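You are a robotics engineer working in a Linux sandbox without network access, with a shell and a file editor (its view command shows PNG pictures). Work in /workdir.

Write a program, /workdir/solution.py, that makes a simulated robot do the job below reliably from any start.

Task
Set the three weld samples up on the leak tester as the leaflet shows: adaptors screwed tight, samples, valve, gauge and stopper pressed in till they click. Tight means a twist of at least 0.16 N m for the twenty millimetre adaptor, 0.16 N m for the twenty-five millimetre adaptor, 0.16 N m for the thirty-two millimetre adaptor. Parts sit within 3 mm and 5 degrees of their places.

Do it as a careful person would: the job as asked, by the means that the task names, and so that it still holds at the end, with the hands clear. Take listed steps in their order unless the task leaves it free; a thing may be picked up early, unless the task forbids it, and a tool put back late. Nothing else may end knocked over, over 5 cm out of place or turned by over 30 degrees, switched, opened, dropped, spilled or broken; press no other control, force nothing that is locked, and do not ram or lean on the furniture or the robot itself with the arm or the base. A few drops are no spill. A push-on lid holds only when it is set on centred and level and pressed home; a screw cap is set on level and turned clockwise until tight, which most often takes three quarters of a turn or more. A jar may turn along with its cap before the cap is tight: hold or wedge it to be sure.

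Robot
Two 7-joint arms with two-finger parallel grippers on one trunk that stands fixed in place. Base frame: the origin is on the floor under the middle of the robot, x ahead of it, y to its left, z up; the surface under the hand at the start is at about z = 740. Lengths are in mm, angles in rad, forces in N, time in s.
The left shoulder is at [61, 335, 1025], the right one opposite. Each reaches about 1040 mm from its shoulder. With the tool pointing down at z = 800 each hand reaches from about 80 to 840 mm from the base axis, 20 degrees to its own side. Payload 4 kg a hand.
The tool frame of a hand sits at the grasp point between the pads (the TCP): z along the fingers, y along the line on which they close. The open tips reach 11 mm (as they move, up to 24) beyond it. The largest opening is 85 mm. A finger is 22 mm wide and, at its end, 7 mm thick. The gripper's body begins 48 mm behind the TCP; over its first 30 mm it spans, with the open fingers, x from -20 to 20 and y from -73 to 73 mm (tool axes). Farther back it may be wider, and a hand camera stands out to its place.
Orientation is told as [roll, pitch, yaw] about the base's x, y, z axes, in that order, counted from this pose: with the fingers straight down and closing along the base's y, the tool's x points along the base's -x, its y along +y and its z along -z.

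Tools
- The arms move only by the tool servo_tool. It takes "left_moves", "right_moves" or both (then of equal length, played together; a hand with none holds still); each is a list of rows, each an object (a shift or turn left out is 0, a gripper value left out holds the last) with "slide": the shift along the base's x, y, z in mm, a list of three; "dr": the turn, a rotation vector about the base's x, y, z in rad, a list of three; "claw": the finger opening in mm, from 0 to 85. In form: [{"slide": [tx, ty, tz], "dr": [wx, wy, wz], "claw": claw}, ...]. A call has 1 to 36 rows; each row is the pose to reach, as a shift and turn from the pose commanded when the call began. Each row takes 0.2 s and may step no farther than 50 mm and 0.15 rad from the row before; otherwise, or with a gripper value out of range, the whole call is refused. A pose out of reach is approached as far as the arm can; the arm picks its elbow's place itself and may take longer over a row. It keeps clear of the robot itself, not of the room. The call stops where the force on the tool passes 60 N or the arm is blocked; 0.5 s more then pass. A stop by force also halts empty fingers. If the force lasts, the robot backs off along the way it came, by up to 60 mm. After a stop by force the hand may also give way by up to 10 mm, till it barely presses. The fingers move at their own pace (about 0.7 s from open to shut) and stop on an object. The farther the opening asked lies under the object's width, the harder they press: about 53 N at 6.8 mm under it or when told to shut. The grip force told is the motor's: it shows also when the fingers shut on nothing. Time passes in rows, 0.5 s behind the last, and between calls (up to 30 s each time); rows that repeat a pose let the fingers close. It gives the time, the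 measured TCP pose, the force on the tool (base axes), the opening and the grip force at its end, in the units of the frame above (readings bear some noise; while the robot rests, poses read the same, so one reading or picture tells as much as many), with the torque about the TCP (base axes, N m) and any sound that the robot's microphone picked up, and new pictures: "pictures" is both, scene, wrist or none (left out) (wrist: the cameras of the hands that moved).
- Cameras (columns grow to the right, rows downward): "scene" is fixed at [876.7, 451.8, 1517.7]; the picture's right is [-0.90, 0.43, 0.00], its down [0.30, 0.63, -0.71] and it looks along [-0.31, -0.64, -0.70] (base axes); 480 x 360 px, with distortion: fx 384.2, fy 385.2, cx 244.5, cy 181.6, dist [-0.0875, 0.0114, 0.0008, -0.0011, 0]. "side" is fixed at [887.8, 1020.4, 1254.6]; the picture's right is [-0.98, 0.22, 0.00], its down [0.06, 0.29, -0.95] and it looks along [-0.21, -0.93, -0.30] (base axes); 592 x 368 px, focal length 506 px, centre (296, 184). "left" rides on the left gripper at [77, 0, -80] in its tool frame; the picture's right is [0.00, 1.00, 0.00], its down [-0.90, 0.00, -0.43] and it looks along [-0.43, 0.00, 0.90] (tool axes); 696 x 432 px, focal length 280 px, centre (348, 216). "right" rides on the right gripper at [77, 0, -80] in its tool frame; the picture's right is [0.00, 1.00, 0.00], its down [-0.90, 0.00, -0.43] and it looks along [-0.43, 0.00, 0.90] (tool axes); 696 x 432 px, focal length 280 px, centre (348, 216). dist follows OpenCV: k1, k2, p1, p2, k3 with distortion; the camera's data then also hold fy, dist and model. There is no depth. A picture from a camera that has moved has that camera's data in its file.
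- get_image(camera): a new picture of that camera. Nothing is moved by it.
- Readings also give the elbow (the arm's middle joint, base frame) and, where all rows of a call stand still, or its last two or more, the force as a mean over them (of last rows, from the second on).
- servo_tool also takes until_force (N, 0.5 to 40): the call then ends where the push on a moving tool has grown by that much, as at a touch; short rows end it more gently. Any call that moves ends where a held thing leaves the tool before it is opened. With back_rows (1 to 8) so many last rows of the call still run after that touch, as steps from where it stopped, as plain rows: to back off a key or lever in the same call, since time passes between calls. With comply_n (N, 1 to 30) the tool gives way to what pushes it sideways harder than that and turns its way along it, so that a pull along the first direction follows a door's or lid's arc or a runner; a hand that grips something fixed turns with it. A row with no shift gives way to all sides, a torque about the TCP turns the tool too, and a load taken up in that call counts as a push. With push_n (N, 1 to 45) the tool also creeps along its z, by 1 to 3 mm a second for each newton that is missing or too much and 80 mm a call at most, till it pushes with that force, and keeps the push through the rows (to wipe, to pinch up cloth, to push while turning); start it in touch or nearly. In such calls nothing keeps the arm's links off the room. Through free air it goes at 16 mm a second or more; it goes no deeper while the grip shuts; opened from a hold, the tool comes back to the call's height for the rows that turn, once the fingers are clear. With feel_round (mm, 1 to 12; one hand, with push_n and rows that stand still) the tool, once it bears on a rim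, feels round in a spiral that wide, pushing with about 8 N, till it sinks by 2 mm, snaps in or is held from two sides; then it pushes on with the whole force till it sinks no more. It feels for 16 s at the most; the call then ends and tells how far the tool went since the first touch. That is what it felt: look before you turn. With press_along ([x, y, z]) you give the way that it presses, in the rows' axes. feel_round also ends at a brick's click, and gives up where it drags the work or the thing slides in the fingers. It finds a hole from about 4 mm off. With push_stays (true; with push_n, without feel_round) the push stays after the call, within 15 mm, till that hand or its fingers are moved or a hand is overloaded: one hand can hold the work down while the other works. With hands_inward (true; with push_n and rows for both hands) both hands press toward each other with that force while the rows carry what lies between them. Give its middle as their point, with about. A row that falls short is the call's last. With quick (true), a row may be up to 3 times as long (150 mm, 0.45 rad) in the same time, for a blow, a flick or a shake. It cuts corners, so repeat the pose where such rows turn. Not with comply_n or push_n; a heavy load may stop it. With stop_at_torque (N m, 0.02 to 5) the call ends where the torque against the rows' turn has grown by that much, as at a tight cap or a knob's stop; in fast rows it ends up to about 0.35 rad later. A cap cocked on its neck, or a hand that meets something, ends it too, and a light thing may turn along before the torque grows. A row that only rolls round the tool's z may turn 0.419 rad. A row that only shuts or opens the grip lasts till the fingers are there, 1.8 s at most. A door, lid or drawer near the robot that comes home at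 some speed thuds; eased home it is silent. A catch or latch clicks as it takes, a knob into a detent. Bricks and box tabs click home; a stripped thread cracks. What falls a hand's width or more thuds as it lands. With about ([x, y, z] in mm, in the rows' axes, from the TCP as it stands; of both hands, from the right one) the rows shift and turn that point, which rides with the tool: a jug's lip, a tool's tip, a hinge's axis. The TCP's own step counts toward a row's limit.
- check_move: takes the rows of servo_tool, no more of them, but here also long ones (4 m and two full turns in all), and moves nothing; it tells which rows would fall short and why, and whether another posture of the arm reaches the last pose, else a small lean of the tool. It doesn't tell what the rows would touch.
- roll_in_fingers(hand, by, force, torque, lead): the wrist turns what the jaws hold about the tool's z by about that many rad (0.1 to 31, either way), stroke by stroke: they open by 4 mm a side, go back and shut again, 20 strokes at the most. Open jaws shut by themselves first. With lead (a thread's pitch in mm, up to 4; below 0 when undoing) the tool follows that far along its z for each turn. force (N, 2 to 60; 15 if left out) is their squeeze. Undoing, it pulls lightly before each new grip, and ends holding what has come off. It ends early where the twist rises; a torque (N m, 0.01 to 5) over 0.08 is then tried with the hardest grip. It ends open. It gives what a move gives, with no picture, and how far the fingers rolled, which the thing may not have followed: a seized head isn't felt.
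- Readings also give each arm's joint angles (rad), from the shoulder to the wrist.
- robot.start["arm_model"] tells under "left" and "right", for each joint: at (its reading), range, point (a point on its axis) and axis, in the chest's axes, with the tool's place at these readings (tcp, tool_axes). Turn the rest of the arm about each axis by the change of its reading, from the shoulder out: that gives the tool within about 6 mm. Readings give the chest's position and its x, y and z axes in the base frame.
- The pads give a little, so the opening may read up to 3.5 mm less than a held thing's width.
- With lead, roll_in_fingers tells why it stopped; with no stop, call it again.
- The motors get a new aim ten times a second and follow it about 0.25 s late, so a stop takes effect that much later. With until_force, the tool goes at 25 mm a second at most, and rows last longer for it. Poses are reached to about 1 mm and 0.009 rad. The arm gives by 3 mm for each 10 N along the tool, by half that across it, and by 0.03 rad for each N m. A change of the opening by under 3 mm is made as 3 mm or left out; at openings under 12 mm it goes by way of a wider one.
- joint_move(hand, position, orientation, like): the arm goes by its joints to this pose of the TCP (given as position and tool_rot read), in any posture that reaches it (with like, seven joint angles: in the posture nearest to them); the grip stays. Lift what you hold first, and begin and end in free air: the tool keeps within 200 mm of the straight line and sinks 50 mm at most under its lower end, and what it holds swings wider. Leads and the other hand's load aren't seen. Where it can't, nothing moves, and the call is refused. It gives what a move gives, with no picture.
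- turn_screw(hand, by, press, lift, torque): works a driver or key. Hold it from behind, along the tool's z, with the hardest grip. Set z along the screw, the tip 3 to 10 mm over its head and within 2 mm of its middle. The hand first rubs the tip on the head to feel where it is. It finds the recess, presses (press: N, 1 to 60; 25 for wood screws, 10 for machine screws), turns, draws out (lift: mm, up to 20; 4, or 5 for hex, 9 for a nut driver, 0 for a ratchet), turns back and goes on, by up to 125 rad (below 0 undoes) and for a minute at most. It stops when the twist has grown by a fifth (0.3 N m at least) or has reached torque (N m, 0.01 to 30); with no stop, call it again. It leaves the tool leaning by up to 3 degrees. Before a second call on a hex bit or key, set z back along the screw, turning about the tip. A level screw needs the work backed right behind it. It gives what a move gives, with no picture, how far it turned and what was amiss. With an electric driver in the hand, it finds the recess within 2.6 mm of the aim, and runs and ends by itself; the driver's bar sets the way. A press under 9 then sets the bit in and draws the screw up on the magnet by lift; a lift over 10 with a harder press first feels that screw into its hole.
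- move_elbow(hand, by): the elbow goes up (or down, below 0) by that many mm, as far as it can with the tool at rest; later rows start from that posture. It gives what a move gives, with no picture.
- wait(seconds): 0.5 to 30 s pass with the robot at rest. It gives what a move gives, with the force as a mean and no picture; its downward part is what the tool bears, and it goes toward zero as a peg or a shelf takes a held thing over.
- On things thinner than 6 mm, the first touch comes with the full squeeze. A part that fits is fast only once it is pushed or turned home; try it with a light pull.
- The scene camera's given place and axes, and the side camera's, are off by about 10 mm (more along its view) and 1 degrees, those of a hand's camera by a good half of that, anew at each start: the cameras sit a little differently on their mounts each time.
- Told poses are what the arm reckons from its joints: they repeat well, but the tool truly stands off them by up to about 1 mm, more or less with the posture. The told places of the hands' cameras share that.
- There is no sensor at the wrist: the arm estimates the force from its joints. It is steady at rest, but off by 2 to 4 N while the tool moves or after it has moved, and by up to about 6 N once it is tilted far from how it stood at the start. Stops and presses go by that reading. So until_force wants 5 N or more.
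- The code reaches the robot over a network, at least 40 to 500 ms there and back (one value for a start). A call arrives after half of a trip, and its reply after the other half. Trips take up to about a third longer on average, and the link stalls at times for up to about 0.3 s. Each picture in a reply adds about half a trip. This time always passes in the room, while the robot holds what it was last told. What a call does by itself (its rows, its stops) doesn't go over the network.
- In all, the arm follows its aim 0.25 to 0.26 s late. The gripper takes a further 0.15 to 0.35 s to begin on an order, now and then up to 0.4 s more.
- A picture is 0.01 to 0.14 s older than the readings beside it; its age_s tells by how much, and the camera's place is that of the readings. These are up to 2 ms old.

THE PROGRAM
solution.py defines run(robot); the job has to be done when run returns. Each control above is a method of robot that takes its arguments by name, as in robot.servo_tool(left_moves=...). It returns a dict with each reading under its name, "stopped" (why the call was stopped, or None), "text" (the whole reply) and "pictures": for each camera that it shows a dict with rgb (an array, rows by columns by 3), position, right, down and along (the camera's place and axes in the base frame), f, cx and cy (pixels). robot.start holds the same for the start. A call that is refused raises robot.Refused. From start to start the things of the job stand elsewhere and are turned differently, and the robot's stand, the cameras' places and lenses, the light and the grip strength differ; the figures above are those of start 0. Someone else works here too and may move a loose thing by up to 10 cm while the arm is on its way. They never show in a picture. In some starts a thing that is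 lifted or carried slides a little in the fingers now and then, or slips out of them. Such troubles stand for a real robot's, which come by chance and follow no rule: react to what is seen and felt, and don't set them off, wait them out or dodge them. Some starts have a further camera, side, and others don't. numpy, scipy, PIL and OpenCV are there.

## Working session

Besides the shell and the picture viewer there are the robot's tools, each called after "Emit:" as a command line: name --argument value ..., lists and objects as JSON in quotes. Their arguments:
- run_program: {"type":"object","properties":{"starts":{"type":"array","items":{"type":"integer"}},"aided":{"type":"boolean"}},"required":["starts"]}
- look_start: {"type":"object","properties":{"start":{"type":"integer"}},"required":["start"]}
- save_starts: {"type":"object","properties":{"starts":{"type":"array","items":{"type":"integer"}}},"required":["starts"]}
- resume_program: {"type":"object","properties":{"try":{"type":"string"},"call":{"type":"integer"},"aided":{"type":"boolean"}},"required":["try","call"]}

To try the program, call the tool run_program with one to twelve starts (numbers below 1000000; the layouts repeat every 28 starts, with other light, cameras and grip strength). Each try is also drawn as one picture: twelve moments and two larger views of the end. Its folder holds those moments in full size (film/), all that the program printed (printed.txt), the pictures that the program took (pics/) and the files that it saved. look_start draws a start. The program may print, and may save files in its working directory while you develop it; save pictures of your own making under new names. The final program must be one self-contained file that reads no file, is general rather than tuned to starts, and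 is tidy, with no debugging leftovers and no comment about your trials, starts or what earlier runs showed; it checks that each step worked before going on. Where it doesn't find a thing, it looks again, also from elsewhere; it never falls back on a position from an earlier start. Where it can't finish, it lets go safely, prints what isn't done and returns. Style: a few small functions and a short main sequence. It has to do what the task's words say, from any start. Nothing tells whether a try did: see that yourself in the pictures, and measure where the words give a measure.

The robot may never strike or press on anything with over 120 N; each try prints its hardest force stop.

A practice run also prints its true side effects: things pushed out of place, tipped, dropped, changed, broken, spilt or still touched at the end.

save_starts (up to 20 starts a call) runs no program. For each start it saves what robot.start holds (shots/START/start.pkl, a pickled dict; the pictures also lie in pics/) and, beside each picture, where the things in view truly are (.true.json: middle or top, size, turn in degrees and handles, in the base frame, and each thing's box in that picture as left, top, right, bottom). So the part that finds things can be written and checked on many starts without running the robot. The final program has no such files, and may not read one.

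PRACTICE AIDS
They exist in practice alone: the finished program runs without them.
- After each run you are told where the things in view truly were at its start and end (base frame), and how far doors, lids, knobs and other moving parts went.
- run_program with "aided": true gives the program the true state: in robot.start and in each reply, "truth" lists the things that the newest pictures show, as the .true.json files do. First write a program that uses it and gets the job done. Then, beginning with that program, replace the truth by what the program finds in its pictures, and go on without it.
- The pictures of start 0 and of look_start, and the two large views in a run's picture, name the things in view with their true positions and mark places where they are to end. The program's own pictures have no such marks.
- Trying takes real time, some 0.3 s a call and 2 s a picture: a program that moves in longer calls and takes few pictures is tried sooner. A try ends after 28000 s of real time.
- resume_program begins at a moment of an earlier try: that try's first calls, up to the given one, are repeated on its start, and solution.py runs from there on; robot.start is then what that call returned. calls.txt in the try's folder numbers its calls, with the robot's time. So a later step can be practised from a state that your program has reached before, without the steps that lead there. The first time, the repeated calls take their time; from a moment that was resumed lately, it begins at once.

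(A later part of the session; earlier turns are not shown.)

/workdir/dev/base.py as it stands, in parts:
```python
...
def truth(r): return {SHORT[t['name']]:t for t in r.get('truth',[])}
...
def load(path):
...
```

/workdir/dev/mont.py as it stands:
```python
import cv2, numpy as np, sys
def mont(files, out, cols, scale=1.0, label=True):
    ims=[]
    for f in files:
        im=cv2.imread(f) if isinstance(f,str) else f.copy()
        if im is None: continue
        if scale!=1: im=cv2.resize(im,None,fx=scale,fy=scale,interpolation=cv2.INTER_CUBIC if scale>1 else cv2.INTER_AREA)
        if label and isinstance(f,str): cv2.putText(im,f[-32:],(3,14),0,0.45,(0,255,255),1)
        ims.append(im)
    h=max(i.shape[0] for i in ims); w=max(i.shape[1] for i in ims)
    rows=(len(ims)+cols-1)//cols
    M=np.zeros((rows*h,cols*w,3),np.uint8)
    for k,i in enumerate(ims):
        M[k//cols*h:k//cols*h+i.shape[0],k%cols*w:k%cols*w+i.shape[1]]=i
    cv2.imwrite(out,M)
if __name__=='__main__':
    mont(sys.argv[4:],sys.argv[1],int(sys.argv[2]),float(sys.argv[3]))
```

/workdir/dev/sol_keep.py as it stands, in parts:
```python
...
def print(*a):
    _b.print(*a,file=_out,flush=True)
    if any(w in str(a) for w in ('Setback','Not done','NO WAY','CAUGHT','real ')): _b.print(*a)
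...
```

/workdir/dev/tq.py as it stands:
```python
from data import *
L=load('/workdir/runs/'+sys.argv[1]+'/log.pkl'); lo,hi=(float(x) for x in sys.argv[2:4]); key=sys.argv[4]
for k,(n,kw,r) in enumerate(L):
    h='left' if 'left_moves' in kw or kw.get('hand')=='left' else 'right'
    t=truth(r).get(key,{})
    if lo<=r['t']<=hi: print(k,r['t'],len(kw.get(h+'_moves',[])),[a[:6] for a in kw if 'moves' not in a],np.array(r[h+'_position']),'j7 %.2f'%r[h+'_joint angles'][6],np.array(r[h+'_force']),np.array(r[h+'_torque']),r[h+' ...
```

```bash
cd /workdir; grep -n "gauge\|Setback" runs/040_start3003/dev.txt | head -60; cd dev; python3 tq.py 040_start3003 900 1200 gau | cut -c1-220 | head -80
```

```text
9:  found gauge 0.38 [536.2  114.21 755.38]
72:  found gauge 0.49 [536.43 114.42 755.39]
95:  found gauge 0.4 [539.13 116.01 753.12]
123:Setback at 794 s: the 20 mm sample isn't where it was
130:  found gauge 0.39 [538.2  116.84 755.43]
153:  found gauge 0.45 [539.02 116.3  755.44]
155:982 fit_part gauge left 50 3.7 [21. 75.]
164:Setback at 1043 s: the gauge doesn't go in
170:  found gauge 0.41 [540.18 116.12 755.44]
172:1119 fit_part gauge left 50 3.9 [ 6. 90.]
181:Setback at 1175 s: the gauge doesn't go in
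187:  found gauge 0.35 [542.5  116.78 755.45]
189:1248 fit_part gauge right 50 3.5 [21. 75.]
194:1280 fit_part gauge right 20 0.4 [16. 16.]
203:1323 press_part gauge right 0 0.4 [17. 17.]
228:Setback at 1414 s: the valve doesn't click
230:  seen gauge 0.21 [ 2.22  1.09 -0.48]
250:Setback at 1548 s: found no way to take the valve
252:  seen gauge 0.18 [ 1.39  2.53 -0.12]
261:  seen gauge 0.25 [ 0.97  2.11 -0.85]
270:  seen gauge 0.2 [ 0.83  0.75 -0.43]
279:  seen gauge 0.26 [ 0.4   2.77 -0.64]
288:  seen gauge 0.21 [1.04 1.13 0.04]
298:  seen gauge 0.22 [ 1.8   2.25 -0.16]
325:  seen gauge 0.13 [ 1.06  1.6  -0.13]
312 901.7 7 ['push_n', 'press_'] [727.1  85.9 862.4] j7 2.42 [7.1 0.6 0.5] [-0.07 -0.01  0.14] 28.7   [539. 115. 755.] 12.0 96
313 903.6 1 [] [727.   85.8 862.4] j7 2.42 [2.  0.3 1.4] [-0.02  0.32 -0.08] 37.7   [539. 115. 755.] 12.0 96
314 905.8 1 ['until_'] [725.7  84.3 897.1] j7 2.36 [ 1.8 -0.1 -0.8] [-0.18  0.18  0.05] 37.7   [539. 115. 755.] 12.0 96
315 909.0 12 [] [532.3  50.3 977.3] j7 2.45 [ 1.9 -0.5  0.8] [0.1  0.23 0.  ] 37.7   [539. 115. 755.] 12.0 96
316 912.0 11 [] [ 468.3  174.7 1077.4] j7 2.52 [-1.4 -0.8 -0.4] [ 0.08 -0.35  0.23] 37.7   [539. 115. 755.] 12.0 96
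317 915.6 12 [] [ 601.2  121.1 1014.6] j7 1.40 [-1.3  0.2  1. ] [-0.08 -0.22 -0.03] 17.7   [539. 115. 755.] 12.0 96
318 918.8 12 [] [734.2  67.8 952.8] j7 0.14 [-0.6  1.   1.6] [-0.08 -0.04  0.07] 17.7   [539. 115. 755.] 12.0 96
319 919.8 1 [] [733.2  67.2 933.5] j7 0.17 [-0.5  1.2  1. ] [-0.22 -0.03  0.12] 17.7   [539. 115. 755.] 12.0 96
320 922.0 1 ['until_'] [734.2  67.8 899.1] j7 0.19 [0.  1.5 4.1] [-0.2   0.08  0.03] 17.7   [539. 115. 755.] 12.0 96
321 924.2 7 ['push_n', 'press_'] [734.7  67.7 898.7] j7 0.19 [-0.9  1.5  9.4] [-0.13  0.02  0.12] 17.7   [539. 115. 755.] 12.0 96
322 926.4 7 ['push_n', 'press_'] [734.4  67.7 898.5] j7 0.20 [-1.   1.6 16.6] [0.08 0.06 0.13] 17.7   [539. 115. 755.] 12.0 96
323 928.6 7 ['push_n', 'press_'] [735.6  68.  898. ] j7 0.20 [-1.6  2.9 23.9] [-0.07 -0.2   0.09] 18.0   [539. 115. 755.] 12.0 96
324 930.8 7 ['push_n', 'press_'] [734.2  68.1 897. ] j7 0.20 [-4.5  4.2 31.1] [ 0.12 -0.01  0.1 ] 18.3  snap [539. 115. 755.] 12.0 96
325 931.8 1 [] [731.2  67.  917.9] j7 0.17 [-0.5  0.7  1.4] [-0.1  -0.02  0.08] 17.7   [539. 115. 755.] 12.0 96
326 934.0 1 ['until_'] [731.3  67.2 952.8] j7 0.14 [ 0.2  1.3 -0.8] [-0.1  -0.11  0.15] 17.7   [539. 115. 755.] 12.0 96
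327 937.2 12 [] [ 464.3  165.9 1076.5] j7 0.46 [ 0.7  1.  -0.2] [-0.21  0.    0.21] 17.7   [539. 115. 755.] 12.0 96
328 939.4 0 ['hand', 'by'] [ 465.2  166.2 1076.4] j7 0.26 [-0.5 -0.1  0.2] [-0.24  0.02 -0.03] 17.7   [539. 115. 755.] 12.0 96
329 943.4 11 [] [ 503.2 -129.9 1051.9] j7 -0.10 [1.4 0.6 0.6] [-0.05  0.07  0.24] 85.3   [539. 115. 755.] 12.0 96
330 944.4 1 ['pictur'] [ 503.2 -129.7 1052.1] j7 -0.10 [1.4 0.5 0.8] [-0.01  0.06  0.26] 85.3   [539. 115. 755.] 12.0 96
331 947.9 12 [] [605.6  18.  959.3] j7 0.82 [0.4 0.2 1.1] [0.14 0.04 0.14] 85.3   [539. 115. 755.] 12.0 96
332 948.9 1 ['pictur'] [605.4  17.9 958.9] j7 0.81 [ 0.1 -0.2  1.5] [ 0.25 -0.05  0.23] 85.3   [539. 115. 755.] 12.0 96
333 952.1 11 [] [743.1 175.2 978.1] j7 -0.36 [0.9 0.7 1.4] [-0.06  0.11  0.19] 85.3   [539. 115. 755.] 12.0 96
334 953.1 1 ['pictur'] [743.1 175.2 978.3] j7 -0.36 [0.9 0.7 1.4] [-0.06  0.12  0.2 ] 85.3   [539. 115. 755.] 12.0 96
335 956.7 13 [] [ 820.3  207.1 1033.4] j7 0.72 [0.2 0.5 1.9] [0.1  0.11 0.24] 85.3   [539. 115. 755.] 12.0 96
336 957.7 1 ['pictur'] [ 820.2  207.2 1033.2] j7 0.72 [0.2 0.6 2.2] [0.09 0.11 0.22] 85.3   [539. 115. 755.] 12.0 96
337 961.0 11 [] [705.  402.9 990.2] j7 1.84 [ 1.9 -0.5  1.9] [0.13 0.13 0.01] 85.3   [539. 115. 755.] 12.0 96
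338 962.0 1 ['pictur'] [705.1 402.7 990.4] j7 1.84 [ 1.7 -0.6  1.8] [0.13 0.13 0.04] 85.3   [539. 115. 755.] 12.0 96
339 965.3 11 [] [ 577.2  229.5 1010. ] j7 2.37 [ 1.3  1.3 -0.4] [-0.15  0.11 -0.02] 85.3   [539. 115. 755.] 12.0 96
340 968.0 10 [] [ 462.6   74.4 1027.2] j7 2.31 [-0.2  0.   0. ] [-0.08 -0.17  0.04] 85.3   [539. 115. 755.] 12.0 96
341 969.0 1 ['pictur'] [ 462.7   74.6 1027.4] j7 2.31 [-0.2  0.1  0. ] [-0.1  -0.17  0.03] 85.3   [539. 115. 755.] 12.0 96
342 972.6 12 [] [ 547.5   39.5 1064.2] j7 1.24 [-0.8  1.1  1.3] [-0.28 -0.08 -0.06] 85.3   [539. 115. 755.] 12.0 96
343 975.7 12 [] [ 632.4    5.3 1102. ] j7 0.14 [-1.   0.4  0.3] [-0.13 -0.11  0.22] 85.3   [539. 115. 755.] 12.0 96
344 976.8 1 ['pictur'] [ 632.3    5.3 1102. ] j7 0.15 [-1.   0.4  0.4] [-0.11 -0.1   0.21] 85.3   [539. 115. 755.] 12.0 96
345 980.5 14 [] [ 682.9  103.  1084.4] j7 -0.73 [-0.4  0.2  0.6] [-0.13 -0.22  0.24] 85.3   [539. 115. 755.] 12.0 96
346 981.5 1 ['pictur'] [ 682.8  103.  1084.6] j7 -0.73 [-0.6  0.2  0.7] [-0.12 -0.26  0.25] 85.3   [539. 115. 755.] 12.0 96
347 997.5 15 [] [543.   98.7 823.6] j7 -2.16 [-1.2  2.   0.1] [-0.2  -0.08  0.1 ] 58.0   [539. 115. 755.] 12.0 96
348 998.4 1 ['pictur'] [543.2  98.6 823.8] j7 -2.16 [-1.1  1.9  0. ] [-0.19 -0.08  0.07] 58.0   [539. 115. 755.] 12.0 96
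349 999.6 1 [] [544.4  97.9 803.8] j7 -2.16 [-0.5  2.5  0.2] [-0.36 -0.06  0.13] 58.0   [539. 115. 755.] 12.0 96
350 1001.9 1 ['until_'] [544.3  97.5 768.2] j7 -2.17 [ 0.1  1.4 -0.2] [-0.11  0.04  0.05] 58.0   [539. 115. 755.] 12.0 96
351 1003.5 1 [] [544.7  98.  768.6] j7 -2.17 [ 0.4  1.4 -0.9] [-0.14  0.2   0.16] 49.9   [540. 116. 755.] 13.0 96
352 1007.4 15 [] [570.8  73.2 990. ] j7 -1.26 [-0.8  2.  -2.1] [-0.26 -0.28  0.02] 49.9   [586.  86. 978.] -51.0 101
353 1011.1 15 [] [614.5  29.7 990.2] j7 -0.08 [-1.   2.6 -0.8] [-0.19  0.02 -0.38] 49.9   [632.  23. 976.] -173.0 72
354 1014.7 14 [] [649.2  -2.9 956. ] j7 0.61 [-1.1  1.5  0.6] [-0.17  0.13 -0.31] 49.9   [663.  -1. 938.] 103.0 0
355 1016.5 1 ['until_'] [649.9  -2.5 943. ] j7 0.58 [-1.7  3.2  2.2] [-0.4  -0.06 -0.47] 49.9 row 1   [664.   0. 925.] 103.0 1
356 1017.8 1 ['until_'] [650.3  -2.3 943. ] j7 0.58 [-1.1  3.4  2.9] [-0.28  0.04 -0.48] 49.9 row 1   [664.   0. 925.] 103.0 2
357 1027.1 1 ['push_n', 'press_', 'feel_r'] [646.3 -11.8 942.3] j7 0.58 [ 2.4 -0.8  7.3] [-0.12 -0.07 -0.26] 49.9   [660. -10. 925.] 104.0 1
358 1028.3 2 [] [644.7  -9.5 977.4] j7 0.69 [-0.8  2.7 -0.9] [-0.1  0.  -0.3] 49.9   [658.  -8. 960.] 104.0 2
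359 1032.0 14 [] [611.7  25.7 952.1] j7 -0.17 [-0.7  1.1  0. ] [-0.24  0.1  -0.22] 49.9   [629.  19. 938.] -173.0 72
360 1035.5 14 [] [573.1  67.6 921.4] j7 -1.25 [ 0.   2.  -1.1] [-0.29 -0.06 -0.11] 49.9   [589.  79. 910.] -59.0 102
361 1039.2 14 [] [544.9  98.  793.6] j7 -2.18 [ 0.1  1.7 -1.7] [-0.16 -0.08  0.01] 49.9   [541. 116. 781.] 12.0 97
362 1041.4 2 ['until_'] [545.   97.8 769.3] j7 -2.19 [-1.1  1.8 -1.7] [-0.28 -0.2   0.19] 49.9 row 2   [541. 115. 756.] 12.0 96
363 1042.7 1 ['until_'] [545.4  97.7 768.8] j7 -2.19 [-0.9  1.7  0.5] [-0.18  0.02  0.2 ] 49.9 row 1   [541. 115. 755.] 12.0 96
364 1044.1 1 [] [545.4  97.7 768.8] j7 -2.19 [-0.2  1.1  0.5] [-0.12  0.03  0.22] 58.0   [542. 115. 755.] 12.0 96
365 1046.3 1 ['until_'] [544.7  97.7 803.7] j7 -2.18 [-0.9  2.2 -0.8] [-0.36 -0.05 -0.04] 58.0   [542. 115. 755.] 12.0 96
366 1049.5 12 [] [ 451.7  136.3 1077.3] j7 -2.02 [-0.4  1.  -1.1] [-0.14 -0.21 -0.02] 58.0   [542. 115. 755.] 12.0 96
367 1054.5 18 [] [ 459.    33.4 1066.6] j7 -0.16 [-0.5  1.2 -0.5] [-0.24 -0.09  0.39] 84.7   [542. 115. 755.] 12.0 96
368 1058.9 18 [] [ 464.7  -69.9 1055.5] j7 1.65 [1.  1.2 0.8] [-0.26  0.14  0.18] 84.7   [542. 115. 755.] 12.0 96
369 1060.0 1 ['pictur'] [ 464.7  -69.9 1055.7] j7 1.65 [0.9 1.1 0.9] [-0.26  0.12  0.19] 84.7   [542. 115. 755.] 12.0 96
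370 1064.7 19 [] [ 486.   -42.7 1019.5] j7 -0.26 [ 0.2 -0.2  0.8] [-0.01  0.12  0.17] 84.7   [542. 115. 755.] 12.0 96
371 1069.1 18 [] [507.1 -16.7 985.2] j7 -2.04 [ 0.4 -0.2  0.9] [-0.01 -0.01  0.19] 84.7   [542. 115. 755.] 12.0 96
372 1070.1 1 ['pictur'] [507.1 -16.7 985.2] j7 -2.04 [ 0.4 -0.4  0.9] [0.02 0.01 0.19] 84.7   [542. 115. 755.] 12.0 96
373 1073.3 11 [] [662.2 175.3 977.6] j7 -2.38 [1.9 0.4 0.5] [-0.06  0.13  0.03] 84.7   [542. 115. 755.] 12.0 96
374 1074.3 1 ['pictur'] [662.2 174.9 977.3] j7 -2.38 [1.7 0.4 0.5] [-0.06  0.11  0.03] 84.7   [542. 115. 755.] 12.0 96
375 1077.5 11 [] [678.1 127.5 986.8] j7 -1.67 [0.3 0.9 1.1] [-0.19  0.06  0.16] 84.7   [542. 115. 755.] 12.0 96
376 1080.5 11 [] [694.   77.9 995.9] j7 -1.58 [0.1 1.3 0.8] [-0.19 -0.02 -0.12] 84.7   [542. 115. 755.] 12.0 96
377 1081.5 1 ['pictur'] [694.1  77.8 996. ] j7 -1.58 [0.3 1.3 0.9] [-0.19 -0.02 -0.12] 84.7   [542. 115. 755.] 12.0 96
378 1084.6 0 ['hand', 'by'] [694.   77.7 996. ] j7 -2.20 [-0.9  3.4  1.5] [-0.32 -0.01 -0.34] 84.7   [542. 115. 755.] 12.0 96
379 1088.4 14 [] [649.3 227.4 978.2] j7 -0.30 [0.4 0.7 0.7] [-0.04  0.07 -0.18] 84.7   [542. 115. 755.] 12.0 96
380 1092.1 14 [] [604.2 377.4 959.1] j7 2.03 [2.1 0.  2. ] [ 0.14  0.22 -0.01] 84.7   [542. 115. 755.] 12.0 96
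381 1093.1 1 ['pictur'] [604.2 377.4 959.2] j7 2.03 [ 2.3 -0.1  2. ] [ 0.16  0.25 -0.02] 84.7   [542. 115. 755.] 12.0 96
382 1095.7 0 ['hand', 'by'] [605.  377.1 960.1] j7 2.48 [ 0.7 -0.1  1.5] [0.05 0.01 0.21] 84.7   [542. 115. 755.] 12.0 96
383 1099.7 15 [] [433.5 -43.7 984.1] j7 1.14 [-0.7  1.4  0.4] [-0.22 -0.1  -0.04] 84.7   [542. 115. 755.] 12.0 96
384 1100.7 1 ['pictur'] [433.6 -43.6 984.1] j7 1.15 [-0.7  1.5  0.4] [-0.21 -0.12 -0.06] 84.7   [542. 115. 755.] 12.0 96
385 1103.5 9 [] [ 573.3   14.9 1085.5] j7 1.66 [-0.4  1.   0.2] [-0.09 -0.17  0.13] 84.7   [542. 115. 755.] 12.0 96
386 1104.5 1 ['pictur'] [ 573.2   14.9 1085.2] j7 1.66 [-0.4  0.9  0. ] [-0.08 -0.16  0.13] 84.7   [542. 115. 755.] 12.0 96
387 1106.9 0 ['hand', 'by'] [ 573.4   14.7 1084.6] j7 1.94 [-0.2  0.4 -0.1] [-0.01 -0.15  0.15] 84.7   [542. 115. 755.] 12.0 96
388 1110.6 14 [] [ 578.4   37.1 1079.1] j7 0.51 [ 0.3 -0.3  0. ] [0.02 0.07 0.05] 84.7   [542. 115. 755.] 12.0 96
389 1114.2 14 [] [ 583.5   63.3 1071.8] j7 -1.14 [-0.4 -0.5  0.8] [ 0.1  -0.16  0.08] 84.7   [542. 115. 755.] 12.0 96
390 1117.8 14 [] [ 587.8   86.1 1066.7] j7 -2.54 [-0.4  0.   1.4] [0.07 0.04 0.15] 84.7   [542. 115. 755.] 12.0 96
391 1118.8 1 ['pictur'] [ 587.8   86.2 1066.7] j7 -2.54 [-0.4 -0.1  1.3] [0.07 0.05 0.16] 84.7   [542. 115. 755.] 12.0 96
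```

```bash
cd /workdir; cat src/b_models.py; cat runs/035_start3003/printed.txt
```

```text
# ---------------------------------------------------------------- the hand and its grips

PLAY = 4.0  # between each open finger and the part
LEANS = np.radians([0, 180] + [side * lean for side in (-1, 1)
                               for lean in (8, 16, 30, 40, 50, 60, 75, 90, 105, 120, 135, 150)])


def finger_reach(gap):
    """How far the finger tips stand beyond the tool's point at this opening."""
    return np.sqrt(57.15 ** 2 - (gap / 2 - 5.3) ** 2) - 32.6


def hand_solids(gap, play=0.0):
    """The gripper in its tool frame, with room to open by the play; the fingers' ends come first."""
    tip, inner, outer = finger_reach(gap), gap / 2, gap / 2 + play
    finger = [box((-11, 11), (inner, outer + 6.5), (tip - 37.5, tip)),
              box((-8, 8), (inner + 6.5, outer + 12.5), (tip - 45, tip - 6.5)),
              box((-14, 14), (inner + 2, outer + 31), (tip - 58, tip - 44)),
              box((-19, 19), (0, outer + 31), (-88, tip - 54)),
              rod((0, outer + 23, tip - 51), (0, 56 + outer / 7, -63 - 0.56 * outer), 9)]
    return [solid for link in finger for solid in [link] + moved(spin(Z, PI), [link])] + [
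        box((-20, 20), (-42, 42), (-100, -48)), box((-55, 40), (-30, 30), (-125, -85)),
        tube(38, (-170, -100)), tube(46, (-340, -170)), box((62, 98), (-16, 16), (-140, -82)),
        box((35, 72), (-46, 46), (-168, -138))]


class Fingers:
    """Points on the gripper when it is shut to this width, with room to open by the play."""

    def __init__(self, width, play):
        self.width, self.opening, hand = width, width + 2 * play, hand_solids(width, play)
        self.fingers, self.body = skin(hand[:4], 7.5), skin(hand[4:], 22)
        self.hand = np.r_[self.fingers[::3], self.body]
        self.open_pads = skin(hand_solids(self.opening)[:2], 7.5)


class Grip(Fingers):
    """The ways to hold a part across one stretch of its axis, as tool poses in the part's frame."""

    def __init__(self, shape, low, high, width, cost=0.0, spins=circle(24)):
        super().__init__(width, PLAY)
        self.middle, tip = (low + high) / 2, finger_reach(width)
        height, lean, depth = grid(np.arange(low + 3, high, 6), LEANS, [1, 5, 9, 14]).T
        holds = shift(Z, height) @ spin(Y, PI + lean) @ shift(Z, depth - tip)
        across, _, along = carry(inv(holds), np.outer(np.arange(low, high) + 0.5, Z)).T
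        contact = np.sum((abs(across) < 11) & (along < tip - 2) & (along > tip - 36), 0)
        holds, spun = spin(Z, np.array(spins))[:, None] @ holds, spin(Z, spins[0]) @ holds
        free = (clearance(carry(spun, self.fingers), shape) > -0.3) & (clearance(carry(spun, self.body), shape) > 4)
        costs = cost + np.maximum(1 - contact / 22, 0) + (14 - depth) / 40
        usable = free & (contact >= 7)
        self.holds, self.costs = holds[:, usable].reshape(-1, 4, 4), np.tile(costs[usable], len(spins))


# ---------------------------------------------------------------- the things of the job

ENTERED = 8.0  # a part that is less than this over its seat has passed the rim of its base's mouth


class Thing:
    """Solids with a pose in the base frame; the pose is None as long as it isn't known."""

    def __init__(self, name, shape, pose=None):
        self.name, self.shape, self.pose, self.done = name, shape, pose, True

    @property
    def solids(self):
        return [] if self.pose is None else moved(self.pose, self.shape)


class Part(Thing):
    """A loose part. Its z axis runs from the end that is put in to the end that stays on top.

    It goes into its base's mouth (a point in the base's frame) by the given depth."""

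    def __init__(self, name, shape, lying, grips, base, mouth, depth):
        super().__init__(name, shape)
        self.base, self.mouth, self.depth = base, mouth, depth
        self.done, self.ready = False, False  # ready: set in, but not yet pressed home
        self.shifts, self.failures = 0, []
        self.crown = 2 * shape[-1].half[0] - 11  # the opening at which the finger tips stand on its top
        self.grips = [Grip(shape, *grip) for grip in grips]
        self.skin = skin(shape, 4)
        self.length = self.skin[:, 2].max()
        self.rests = np.array([self.grounded(spin(Y, lean)) for lean in np.radians([0, 180, lying])])
        self.slants = [self.grounded(spin(Y, lean) @ spin(Z, over))
                       for lean, over in grid(circle(12)[1:6], [0, PI / 2])]

    def grounded(self, attitude):
        """The attitude, shifted so that the part stands or lies on z = 0 with its middle over 0."""
        pose = attitude @ shift(Z, -self.length / 2)
        return shift(Z, -carry(pose, self.skin)[:, 2].min()) @ pose

    @property
    def middle(self):
        return place_of(self.pose @ shift(Z, self.length / 2))

    @property
    def seat(self):
        """Its upright pose when it is home in its base."""
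        return frame(place_of(self.base.pose @ frame(self.mouth)) - self.depth * Z)

    @property
    def in_mouth(self):
        if self.pose is None or not self.base.done:
            return False
        x, y, z = carry(inv(self.seat) @ self.pose, np.outer([0, self.length], Z)).T
        return np.hypot(x[0], y[0]) < 4 and z[0] < ENTERED and z[1] > 0.9 * self.length

    @property
    def wobbly(self):
        """Whether it is tall and stands on one end on the table."""
        return self.pose is not None and abs(self.pose[2, 2]) * self.length > 50 and self.middle[2] < TABLE_HEIGHT + 60

    def centre(self, height):
        """Take it to stand upright, so high over its seat."""
        self.pose = self.seat @ shift(Z, height) @ spin(Z, np.arctan2(self.pose[1, 0], self.pose[0, 0]))


class Adaptor(Part):
    def __init__(self, tester, bore, width):
        shape = [tube(width / 2, (0, 14), BRASS), tube(width / 2, (14, 28), BRASS, bore / 2 + 0.6),
                 tube(width / 2 - 1, (28, 32), BLUE, bore / 2 + 0.6)]
        mouth = (0, NIPPLES[bore][0], 43)
        super().__init__(f"{bore} mm adaptor", shape, -90, [(0, 28, width)], tester, mouth, 9)


class Sample(Part):
    def __init__(self, adaptor, bore, length, socket):
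        neck = length - socket
        shape = [tube(bore / 2, (0, neck), GREEN), tube(bore / 2 + 4.5, (neck, length), GREEN)]
        grips = [(neck, length, bore + 9), (0, neck, bore, 0.3)]
        super().__init__(f"{bore} mm sample", shape, np.degrees(4.5 / neck) - 90, grips, adaptor, 32 * Z, 18)


class Valve(Part):
    def __init__(self, sample):
        shape = [tube(9.8, (0, 12), BRASS), tube(14.5, (12, 26), BRASS), tube(8, (26, 44), BRASS),
                 tube(3, (44, 50), BRASS), tube(15, (50, 58), RED)]
        super().__init__("valve", shape, -89, [(12, 26, 29), (50, 58, 30)], sample, sample.length * Z, 11)


class Gauge(Part):
    """Its dial looks along its x axis; its bright rim mirrors the table."""

    def __init__(self, sample):
        case = moved(frame([0, 0, 56], PI / 2 * Y), [tube(25, (-9, 9), WOOD), tube(24, (-10, 10), GREY)])
        shape = [tube(12.3, (0, 12), BRASS), tube(17, (12, 26), BRASS), tube(6, (26, 31), BRASS)] + case
        grips = [(50, 62, 50, 0, [0, PI]), (42, 70, 20, 0.3, [PI / 2, -PI / 2]), (12, 26, 34, 0.5, [0, PI])]
        super().__init__("gauge", shape, -96, grips, sample, sample.length * Z, 11)
        self.crown = 0


class Stopper(Part):
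    def __init__(self, sample):
        shape = [tube(15.8, (0, 12)), tube(20.5, (12, 26)), tube(15, (26, 40))]
        super().__init__("stopper", shape, -90, [(12, 28, 41, 0.5), (26, 40, 30, 0.2)], sample, sample.length * Z, 11)


# In the tester's frame x points to the wall, y along the tester, and z = 0 is the table's top.
NIPPLES = {20: (90, 6.6), 25: (0, 8.35), 32: (-90, 10.5)}  # bore: place along the tester, radius
TESTER = [box((-28, 28), (-125, 125), (0, 32), GREY)] + [
    tube(radius, (32, 43), BRASS, at=(0, along)) for along, radius in NIPPLES.values()]
TABLE = [box((-225, 325), (-385, 385), (-30, 0), WOOD)]
FITTINGS = [box((-22, 22), (-150, 150), (0, 7)), box((28, 78), (-7, 7), (0, 23), BLUE),
            box((-125, 75), (217, 273), (0, 17), WOOD), box((-125, 75), (-273, -217), (0, 17), WOOD)]
ROOM = [box((-2000, 2000), (-2000, 2000), (-500, 0)), box((325, 900), (-2000, 2000), (0, 2000)),
        box((-2000, 2000), (-2000, -1120), (0, 2000))]
UNSEEN = [box((90, 330), (-280, 280), (0, 275)), box((-235, 315), (-380, 380), (0, 100)),
          box((-25, 25), (-110, 110), (0, 215)),
          box((240, 900), (-2000, -500), (0, 2000)), box((240, 900), (500, 2000), (0, 2000))]
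EASEL = frame([-96.5, 0, 4], PI / 6 * Y)
LEAFLET = moved(EASEL, [box((0, 2), (-210, 210), (0, 299), GREY)])
LEAFLET_ROOM = moved(EASEL, [box((-1, 25), (-211, 211), (-10, 302))])
ROBOT = [box((-130, 130), (-450, 450), (690, 760)), tube(70, (0, 1700))]


Setback at 1014 s: the gauge doesn't go in
Setback at 1114 s: the gauge doesn't go in
```

```bash
cd /workdir/dev; sed -n 155,203p ../runs/040_start3003/dev.txt | cut -c1-200; python3 - <<'E'
from data import *
L=load('/workdir/runs/040_start3003/log.pkl')
for k,(n,kw,r) in enumerate(L):
    if 1012<r['t']<1030 or 1140<r['t']<1165 or 1260<r['t']<1280:
        t=truth(r)
        h='left' if 'left_moves' in kw or kw.get('hand')=='left' else 'right'
        print(k,r['t'],h,r[h+'_position'],r[h+'_tool_rot'],r[h+'_force'],[(x,t[x].get('centre'),t[x].get('tilt'),t[x].get('yaw')) for x in ('gau','s25') if x in t], (r['stopped'] or '')[:100], r.get('heard',''))
        if 'feel_round' in kw: print(r['text'][:400])
E
```

```text
982 fit_part gauge left 50 3.7 [21. 75.]
  again 0.28 1.8 1.0
  descend 1001.9 [-0.14 -0.24 -0.92] F [ 0.1  1.4 -0.2] T 0.05 gap 58.0 0.0  
  skim False False
  descend 1016.5 [-0.12 -0.16 12.85] F [-1.7  3.2  2.2] T -0.47 gap 49.9 45.4 (left hand): the force on the too 
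  descend 1017.8 [ 0.28  0.04 12.85] F [-1.1  3.4  2.9] T -0.48 gap 49.9 45.1 (left hand): the force on the too 
  feel 1027.1 [-3.72 -9.46 12.15] F [ 2.4 -0.8  7.3] T -0.26 gap 49.9 44.8  
  descend 1041.4 [ 0.1 -0.2 29.3] F [-1.1  1.8 -1.7] T 0.19 gap 49.9 44.4 (left hand): the force on the too 
  descend 1042.7 [ 0.5 -0.3 28.8] F [-0.9  1.7  0.5] T 0.2 gap 49.9 44.4 (left hand): the force on the too 
Setback at 1043 s: the gauge doesn't go in
calibrated left 8 0.59
  seen 25 mm sample 0.44 [ 2.11  2.33 -0.75]
  seen 32 mm sample 0.39 [-0.42 -0.16 -0.96]
  seen 20 mm sample 0.47 [-0.21  0.56 -0.46]
  found valve 0.35 [ 573.15 -166.4   754.84]
  found gauge 0.41 [540.18 116.12 755.44]
  found stopper 0.38 [416.38 -16.61 760.04]
1119 fit_part gauge left 50 3.9 [ 6. 90.]
  again 0.29 4.9 1.0
  descend 1143.0 [ 0.55 -0.02  0.41] F [-0.2  0.5  0.5] T 0.16 gap 58.0 0.0  
  skim False False
  descend 1152.9 [-0.27 -0.91 16.51] F [1.6 1.8 2. ] T 0.25 gap 49.9 45.4 (left hand): the force on the too 
  descend 1154.2 [-0.67 -1.01 16.41] F [2.7 1.  1.9] T 0.0 gap 49.9 44.8 (left hand): the force on the too 
  feel 1163.6 [5.33 3.69 5.31] F [3.2 1.1 2. ] T -0.02 gap 49.9 44.9 (left hand): it sank and bears ag 
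  descend 1173.7 [ 0.9 -0.4 30.6] F [ 0.6  0.6 -1.1] T 0.04 gap 49.9 45.5 (left hand): the force on the too 
  descend 1175.0 [ 1.3 -0.6 30.4] F [-0.3  2.1  1.3] T -0.05 gap 49.9 45.2 (left hand): the force on the too 
Setback at 1175 s: the gauge doesn't go in
calibrated left 8 0.49
  seen 25 mm sample 0.45 [ 2.15  1.62 -0.38]
  seen 32 mm sample 0.5 [-0.37  0.25 -0.52]
  seen 20 mm sample 0.54 [0.55 0.31 0.24]
  found valve 0.39 [ 573.91 -165.84  754.85]
  found gauge 0.35 [542.5  116.78 755.45]
  found stopper 0.5 [416.81 -16.19 760.06]
1248 fit_part gauge right 50 3.5 [21. 75.]
  again 0.38 2.6 1.0
  descend 1256.7 [-0.11 -0.07 -0.72] F [ 0.8 -1.5  0.2] T 0.11 gap 58.3 0.1  
  skim False False
  descend 1269.1 [0.11 0.41 0.75] F [2.1 0.8 1. ] T -0.18 gap 49.9 46.0  
1280 fit_part gauge right 20 0.4 [16. 16.]
  descend 1291.3 [-0.04  0.   -1.55] F [ 0.  -0.9  1.3] T 0.0 gap 28.1 0.1  
  skim False False
  descend 1307.6 [0.22 0.06 2.15] F [ 2.3  0.6 -2.3] T -0.06 gap 22.0 52.4 (right hand): the force on the to 
  descend 1308.7 [ 0.42 -0.14  2.95] F [ 2.8  2.  -0.6] T -0.1 gap 22.0 52.2  
  push 9 1310.9 [ 0.62 -0.14 -2.15] F [0.  1.3 7.5] T -0.13 gap 22.0 51.6  
  push 16 1313.1 [ 0.62 -0.14 -2.25] F [-0.5  0.1 14.2] T -0.1 gap 22.0 52.5  
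  push 2 1315.3 [ 0.22 -0.14 -2.05] F [3.2 2.7 1.2] T -0.06 gap 22.0 52.6  
  seated 1315.3 [ 0.22 -0.14 -2.05] F [3.2 2.7 1.2] T -0.06 gap 22.0 52.6  
1323 press_part gauge right 0 0.4 [17. 17.]
354 1014.7 left [649.2, -2.9, 956.0] [0.011, -1.312, 0.248] [-1.1, 1.5, 0.6] [('gau', [663.0, -1.0, 938.0], 0, 103.0), ('s25', [668.0, 3.0, 836.0], 0, -177.0)]  
355 1016.5 left [649.9, -2.5, 943.0] [0.007, -1.311, 0.253] [-1.7, 3.2, 2.2] [('gau', [664.0, 0.0, 925.0], 1, 103.0), ('s25', [668.0, 3.0, 836.0], 0, -177.0)] stopped in row 1 (left hand): the force on the tool changed by as much as was asked; the commanded p 
356 1017.8 left [650.3, -2.3, 943.0] [0.005, -1.31, 0.253] [-1.1, 3.4, 2.9] [('gau', [664.0, 0.0, 925.0], 2, 103.0), ('s25', [668.0, 3.0, 836.0], 0, -177.0)] stopped in row 1 (left hand): the force on the tool changed by as much as was asked; the commanded p 
357 1027.1 left [646.3, -11.8, 942.3] [-0.037, -1.325, 0.295] [2.4, -0.8, 7.3] [('gau', [660.0, -10.0, 925.0], 1, 104.0), ('s25', [668.0, 3.0, 836.0], 0, -177.0)]  
t: 1027.1
left_position: [646.3, -11.8, 942.3]
left_tool_rot: [-0.037, -1.325, 0.295]
left_force: [2.4, -0.8, 7.3]
left_mean force: [-1.11, 3.1, 8.22]
left_torque: [-0.12, -0.07, -0.26]
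left_finger_gap: 49.9
left_grip_force: 44.8
left_joint angles: [1.162, 0.944, 0.344, 1.63, 1.585, 0.939, 0.578]
left_elbow: [201.0, 18.8, 1270.0]
right_position: [428.7, -409.8, 1075.0]
right_tool_rot: [0.004, -0.0
358 1028.3 left [644.7, -9.5, 977.4] [0.007, -1.307, 0.258] [-0.8, 2.7, -0.9] [('gau', [658.0, -8.0, 960.0], 2, 104.0), ('s25', [668.0, 3.0, 836.0], 0, -177.0)]  
395 1140.8 left [546.8, 98.4, 805.1] [-0.002, -0.099, 1.78] [-0.7, 2.4, 0.1] [('gau', [542.0, 115.0, 755.0], 96, 12.0), ('s25', [668.0, 3.0, 836.0], 0, -177.0)]  
396 1143.0 left [546.8, 98.7, 770.5] [-0.002, -0.099, 1.78] [-0.2, 0.5, 0.5] [('gau', [542.0, 115.0, 755.0], 96, 12.0), ('s25', [668.0, 3.0, 836.0], 0, -177.0)]  
397 1144.5 left [546.8, 98.6, 770.7] [-0.002, -0.099, 1.78] [-0.1, 0.6, 0.0] [('gau', [542.0, 116.0, 755.0], 96, 13.0), ('s25', [668.0, 3.0, 836.0], 0, -177.0)]  
398 1147.7 left [591.7, 67.1, 989.4] [0.101, 0.536, 1.728] [0.9, 0.5, -1.3] [('gau', [588.0, 72.0, 966.0], 60, 6.0), ('s25', [668.0, 3.0, 836.0], 0, -177.0)]  
399 1151.2 left [664.9, 16.8, 950.4] [1.902, 1.571, -2.819] [2.1, 2.1, -0.1] [('gau', [663.0, -3.0, 933.0], 1, -2.0), ('s25', [668.0, 3.0, 836.0], 0, -177.0)]  
400 1152.9 left [664.7, 16.8, 942.5] [-2.983, 1.571, -1.415] [1.6, 1.8, 2.0] [('gau', [663.0, -3.0, 925.0], 1, -2.0), ('s25', [668.0, 3.0, 836.0], 0, -177.0)] stopped in row 1 (left hand): the force on the tool changed by as much as was asked; the commanded p 
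401 1154.2 left [664.3, 16.7, 942.4] [3.115, 1.569, -1.593] [2.7, 1.0, 1.9] [('gau', [663.0, -3.0, 925.0], 1, -2.0), ('s25', [668.0, 3.0, 836.0], 0, -177.0)] stopped in row 1 (left hand): the force on the tool changed by as much as was asked; the commanded p 
402 1163.6 left [670.3, 21.4, 931.3] [3.049, 1.564, -1.67] [3.2, 1.1, 2.0] [('gau', [669.0, 2.0, 914.0], 1, -2.0), ('s25', [668.0, 3.0, 836.0], 0, -177.0)] stopped in row 1 (left hand): it sank and bears again, or is held from two sides; the commanded pose 
t: 1163.6
left_position: [670.3, 21.4, 931.3]
left_tool_rot: [3.049, 1.564, -1.67]
left_force: [3.2, 1.1, 2.0]
left_mean force: [1.93, 1.48, 7.64]
left_torque: [0.13, 0.04, -0.02]
left_finger_gap: 49.9
left_grip_force: 44.9
left_joint angles: [-0.374, 1.456, -0.925, 1.127, -0.754, 1.066, 2.171]
left_elbow: [446.1, 489.9, 1078.1]
right_position: [428.8, -409.7, 1075.0]
right_tool_rot: [0.004, -0.00
436 1262.8 right [597.2, 47.6, 989.3] [-0.749, 0.201, -3.046] [1.9, -0.9, -2.5] [('gau', [613.0, 63.0, 978.0], 91, -73.0), ('s25', [668.0, 3.0, 836.0], 0, -177.0)]  
437 1267.3 right [660.7, -13.2, 955.8] [-0.009, -1.311, 1.323] [0.7, -0.8, -0.7] [('gau', [667.0, 2.0, 939.0], 1, 163.0), ('s25', [668.0, 3.0, 836.0], 0, -177.0)]  
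438 1269.1 right [661.1, -12.9, 930.9] [-0.005, -1.311, 1.319] [2.1, 0.8, 1.0] [('gau', [667.0, 3.0, 914.0], 1, 164.0), ('s25', [668.0, 3.0, 836.0], 0, -177.0)]  
439 1271.0 right [661.4, -13.0, 930.1] [0.007, -1.306, 1.307] [0.5, -1.8, -0.3] [('gau', [668.0, 3.0, 914.0], 0, 163.0), ('s25', [668.0, 3.0, 836.0], 0, -177.0)]  
440 1273.2 right [661.2, -13.2, 964.8] [0.005, -1.305, 1.309] [1.5, -1.8, -0.7] [('gau', [668.0, 3.0, 914.0], 0, 163.0), ('s25', [668.0, 3.0, 836.0], 0, -177.0)]  
441 1276.6 right [478.8, 8.7, 1014.1] [-0.377, -0.667, 2.463] [2.0, -1.2, -0.3] [('gau', [668.0, 3.0, 914.0], 0, 163.0), ('s25', [668.0, 3.0, 836.0], 0, -177.0)]  
442 1279.5 right [445.5, -123.8, 1078.6] [0.0, 0.007, 2.827] [0.6, -0.5, -0.6] [('gau', [668.0, 3.0, 914.0], 0, 163.0), ('s25', [668.0, 3.0, 836.0], 0, -177.0)]  
```

```bash
cd /workdir/dev; cat data.py | head -60; python3 - <<'E'
from data import *
import glob
for d in sorted(glob.glob('/workdir/runs/040_*')):
    L=load(d+'/log.pkl'); last={}
    for k,(n,kw,r) in enumerate(L):
        last.update(truth(r))
    print(d[-4:],{k:(v.get('centre'),v.get('tilt')) for k,v in last.items() if k in('a25','s25','gau','tes')})
print(last.keys())
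E
```

```text
import sys,glob,pickle,time,types,os; sys.path.insert(0,'/workdir/dev')
import numpy as np, cv2
from base import load, truth, SHORT
from mont import mont
import prog as P
from prog import *
np.set_printoptions(precision=2,suppress=True,linewidth=170)
KEYS='s32 s25 s20 a32 a25 a20 val gau sto'.split()
class Fake:
    class Refused(Exception): pass
    def __init__(s,start): s.start=start; s.next=None
    def servo_tool(s,**k): return s.next
def open_cell(path,bench=None):
    """cell + all views of a logged run"""
    L=load(path+'/log.pkl'); robot=Fake(L[0][2])
    if bench is not None: old=P.guess_bench; P.guess_bench=lambda v:bench
    cell=Cell(robot)
    if bench is not None: P.guess_bench=old
    views=[]; T={}
    for k,(n,kw,r) in enumerate(L):
        if 'truth' in r: T={**truth(r),**T}
        if k:
            for arm in cell.arms:
                if arm.side in r.get('pictures',{}):
                    robot.next=r; v=cell.photo(arm); v.k=k; v.truth=truth(r); v.tool=arm.pose; v.gap=arm.gap; views.append(v)
    cell.by=dict(zip(KEYS,cell.parts))
    return cell,views,T,L
def survey_path(s): return sorted(glob.glob(f'/workdir/runs/01[0-4]_start{s}'))[-1]
def draw(v,things,others=[],scale=1,img=None,found=0):
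    im=cv2.resize(v.rgb[...,::-1].copy(),None,fx=scale,fy=scale,interpolation=cv2.INTER_CUBIC) if img is None else img
    for t in things:
        if t.pose is None: continue
        pts,n,f,m,w=find_edges(v,t,others+[s for o in things if o is not t for s in o.solids],found or 2)
        for p,q,mm in zip(v.project(carry(t.pose,pts)),f,m):
            x,y=np.round((p+.5)*scale-.5).astype(int); im[y,x]=(255,0,255)
            if scale>2: cv2.circle(im,(x,y),1,(255,0,255),-1)
            if found and mm>0.2:
                x,y=np.round((q+.5)*scale-.5).astype(int); cv2.circle(im,(x,y),1 if scale>2 else 0,(0,255,255),-1)
    return im
def crop(v,im,point,size,scale):
    p=(v.project(np.array(point,float))+.5)*scale-.5
    return cv2.getRectSubPix(im,(size*scale,size*scale),(float(round(p[0])),float(round(p[1]))))
PAL=np.array([[0,255,0],[255,60,0],[0,0,255],[255,255,255],[255,0,255],[0,200,255],[40,60,80]])
def classes(v): return np.clip(np.tensordot(np.dstack(v.colours)/255,PAL,1),0,255).astype(np.uint8)
3003 {'a25': ([668.0, 3.0, 790.0], 0), 's25': ([668.0, 3.0, 836.0], 0), 'gau': ([668.0, 3.0, 913.0], 0)}
3012 {'a25': ([520.0, 325.0, 790.0], 0), 's25': ([520.0, 325.0, 836.0], 0), 'gau': ([520.0, 325.0, 913.0], 0)}
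3013 {'a25': ([420.0, 525.0, 790.0], 0), 's25': ([206.0, 1510.0, 16.0], 86), 'gau': ([249.0, 498.0, 755.0], 96)}
3014 {'a25': ([668.0, 3.0, 790.0], 0), 's25': ([668.0, 3.0, 836.0], 0), 'gau': ([668.0, 3.0, 913.0], 0)}
3015 {'a25': ([570.0, 425.0, 790.0], 0), 's25': ([570.0, 425.0, 836.0], 0), 'gau': ([570.0, 425.0, 913.0], 0)}
3019 {'a25': ([633.0, 39.0, 790.0], 0), 's25': ([633.0, 39.0, 836.0], 0), 'gau': ([633.0, 39.0, 913.0], 0)}
3024 {'a25': ([633.0, -173.0, 790.0], 0), 's25': ([633.0, -173.0, 836.0], 0), 'gau': ([633.0, -173.0, 913.0], 0)}
3025 {'a25': ([633.0, -103.0, 790.0], 0), 's25': ([633.0, -103.0, 836.0], 0), 'gau': ([633.0, -103.0, 913.0], 0)}
3026 {'a25': ([620.0, -25.0, 790.0], 0), 's25': ([620.0, -25.0, 836.0], 0), 'gau': ([620.0, -25.0, 913.0], 0)}
3027 {'a25': ([633.0, 39.0, 790.0], 0), 's25': ([633.0, 39.0, 836.0], 0), 'gau': ([633.0, 39.0, 913.0], 0)}
dict_keys(['a20', 's20', 'val', 'a25', 's25', 'gau', 'a32', 's32', 'sto', 'leaf'])
```

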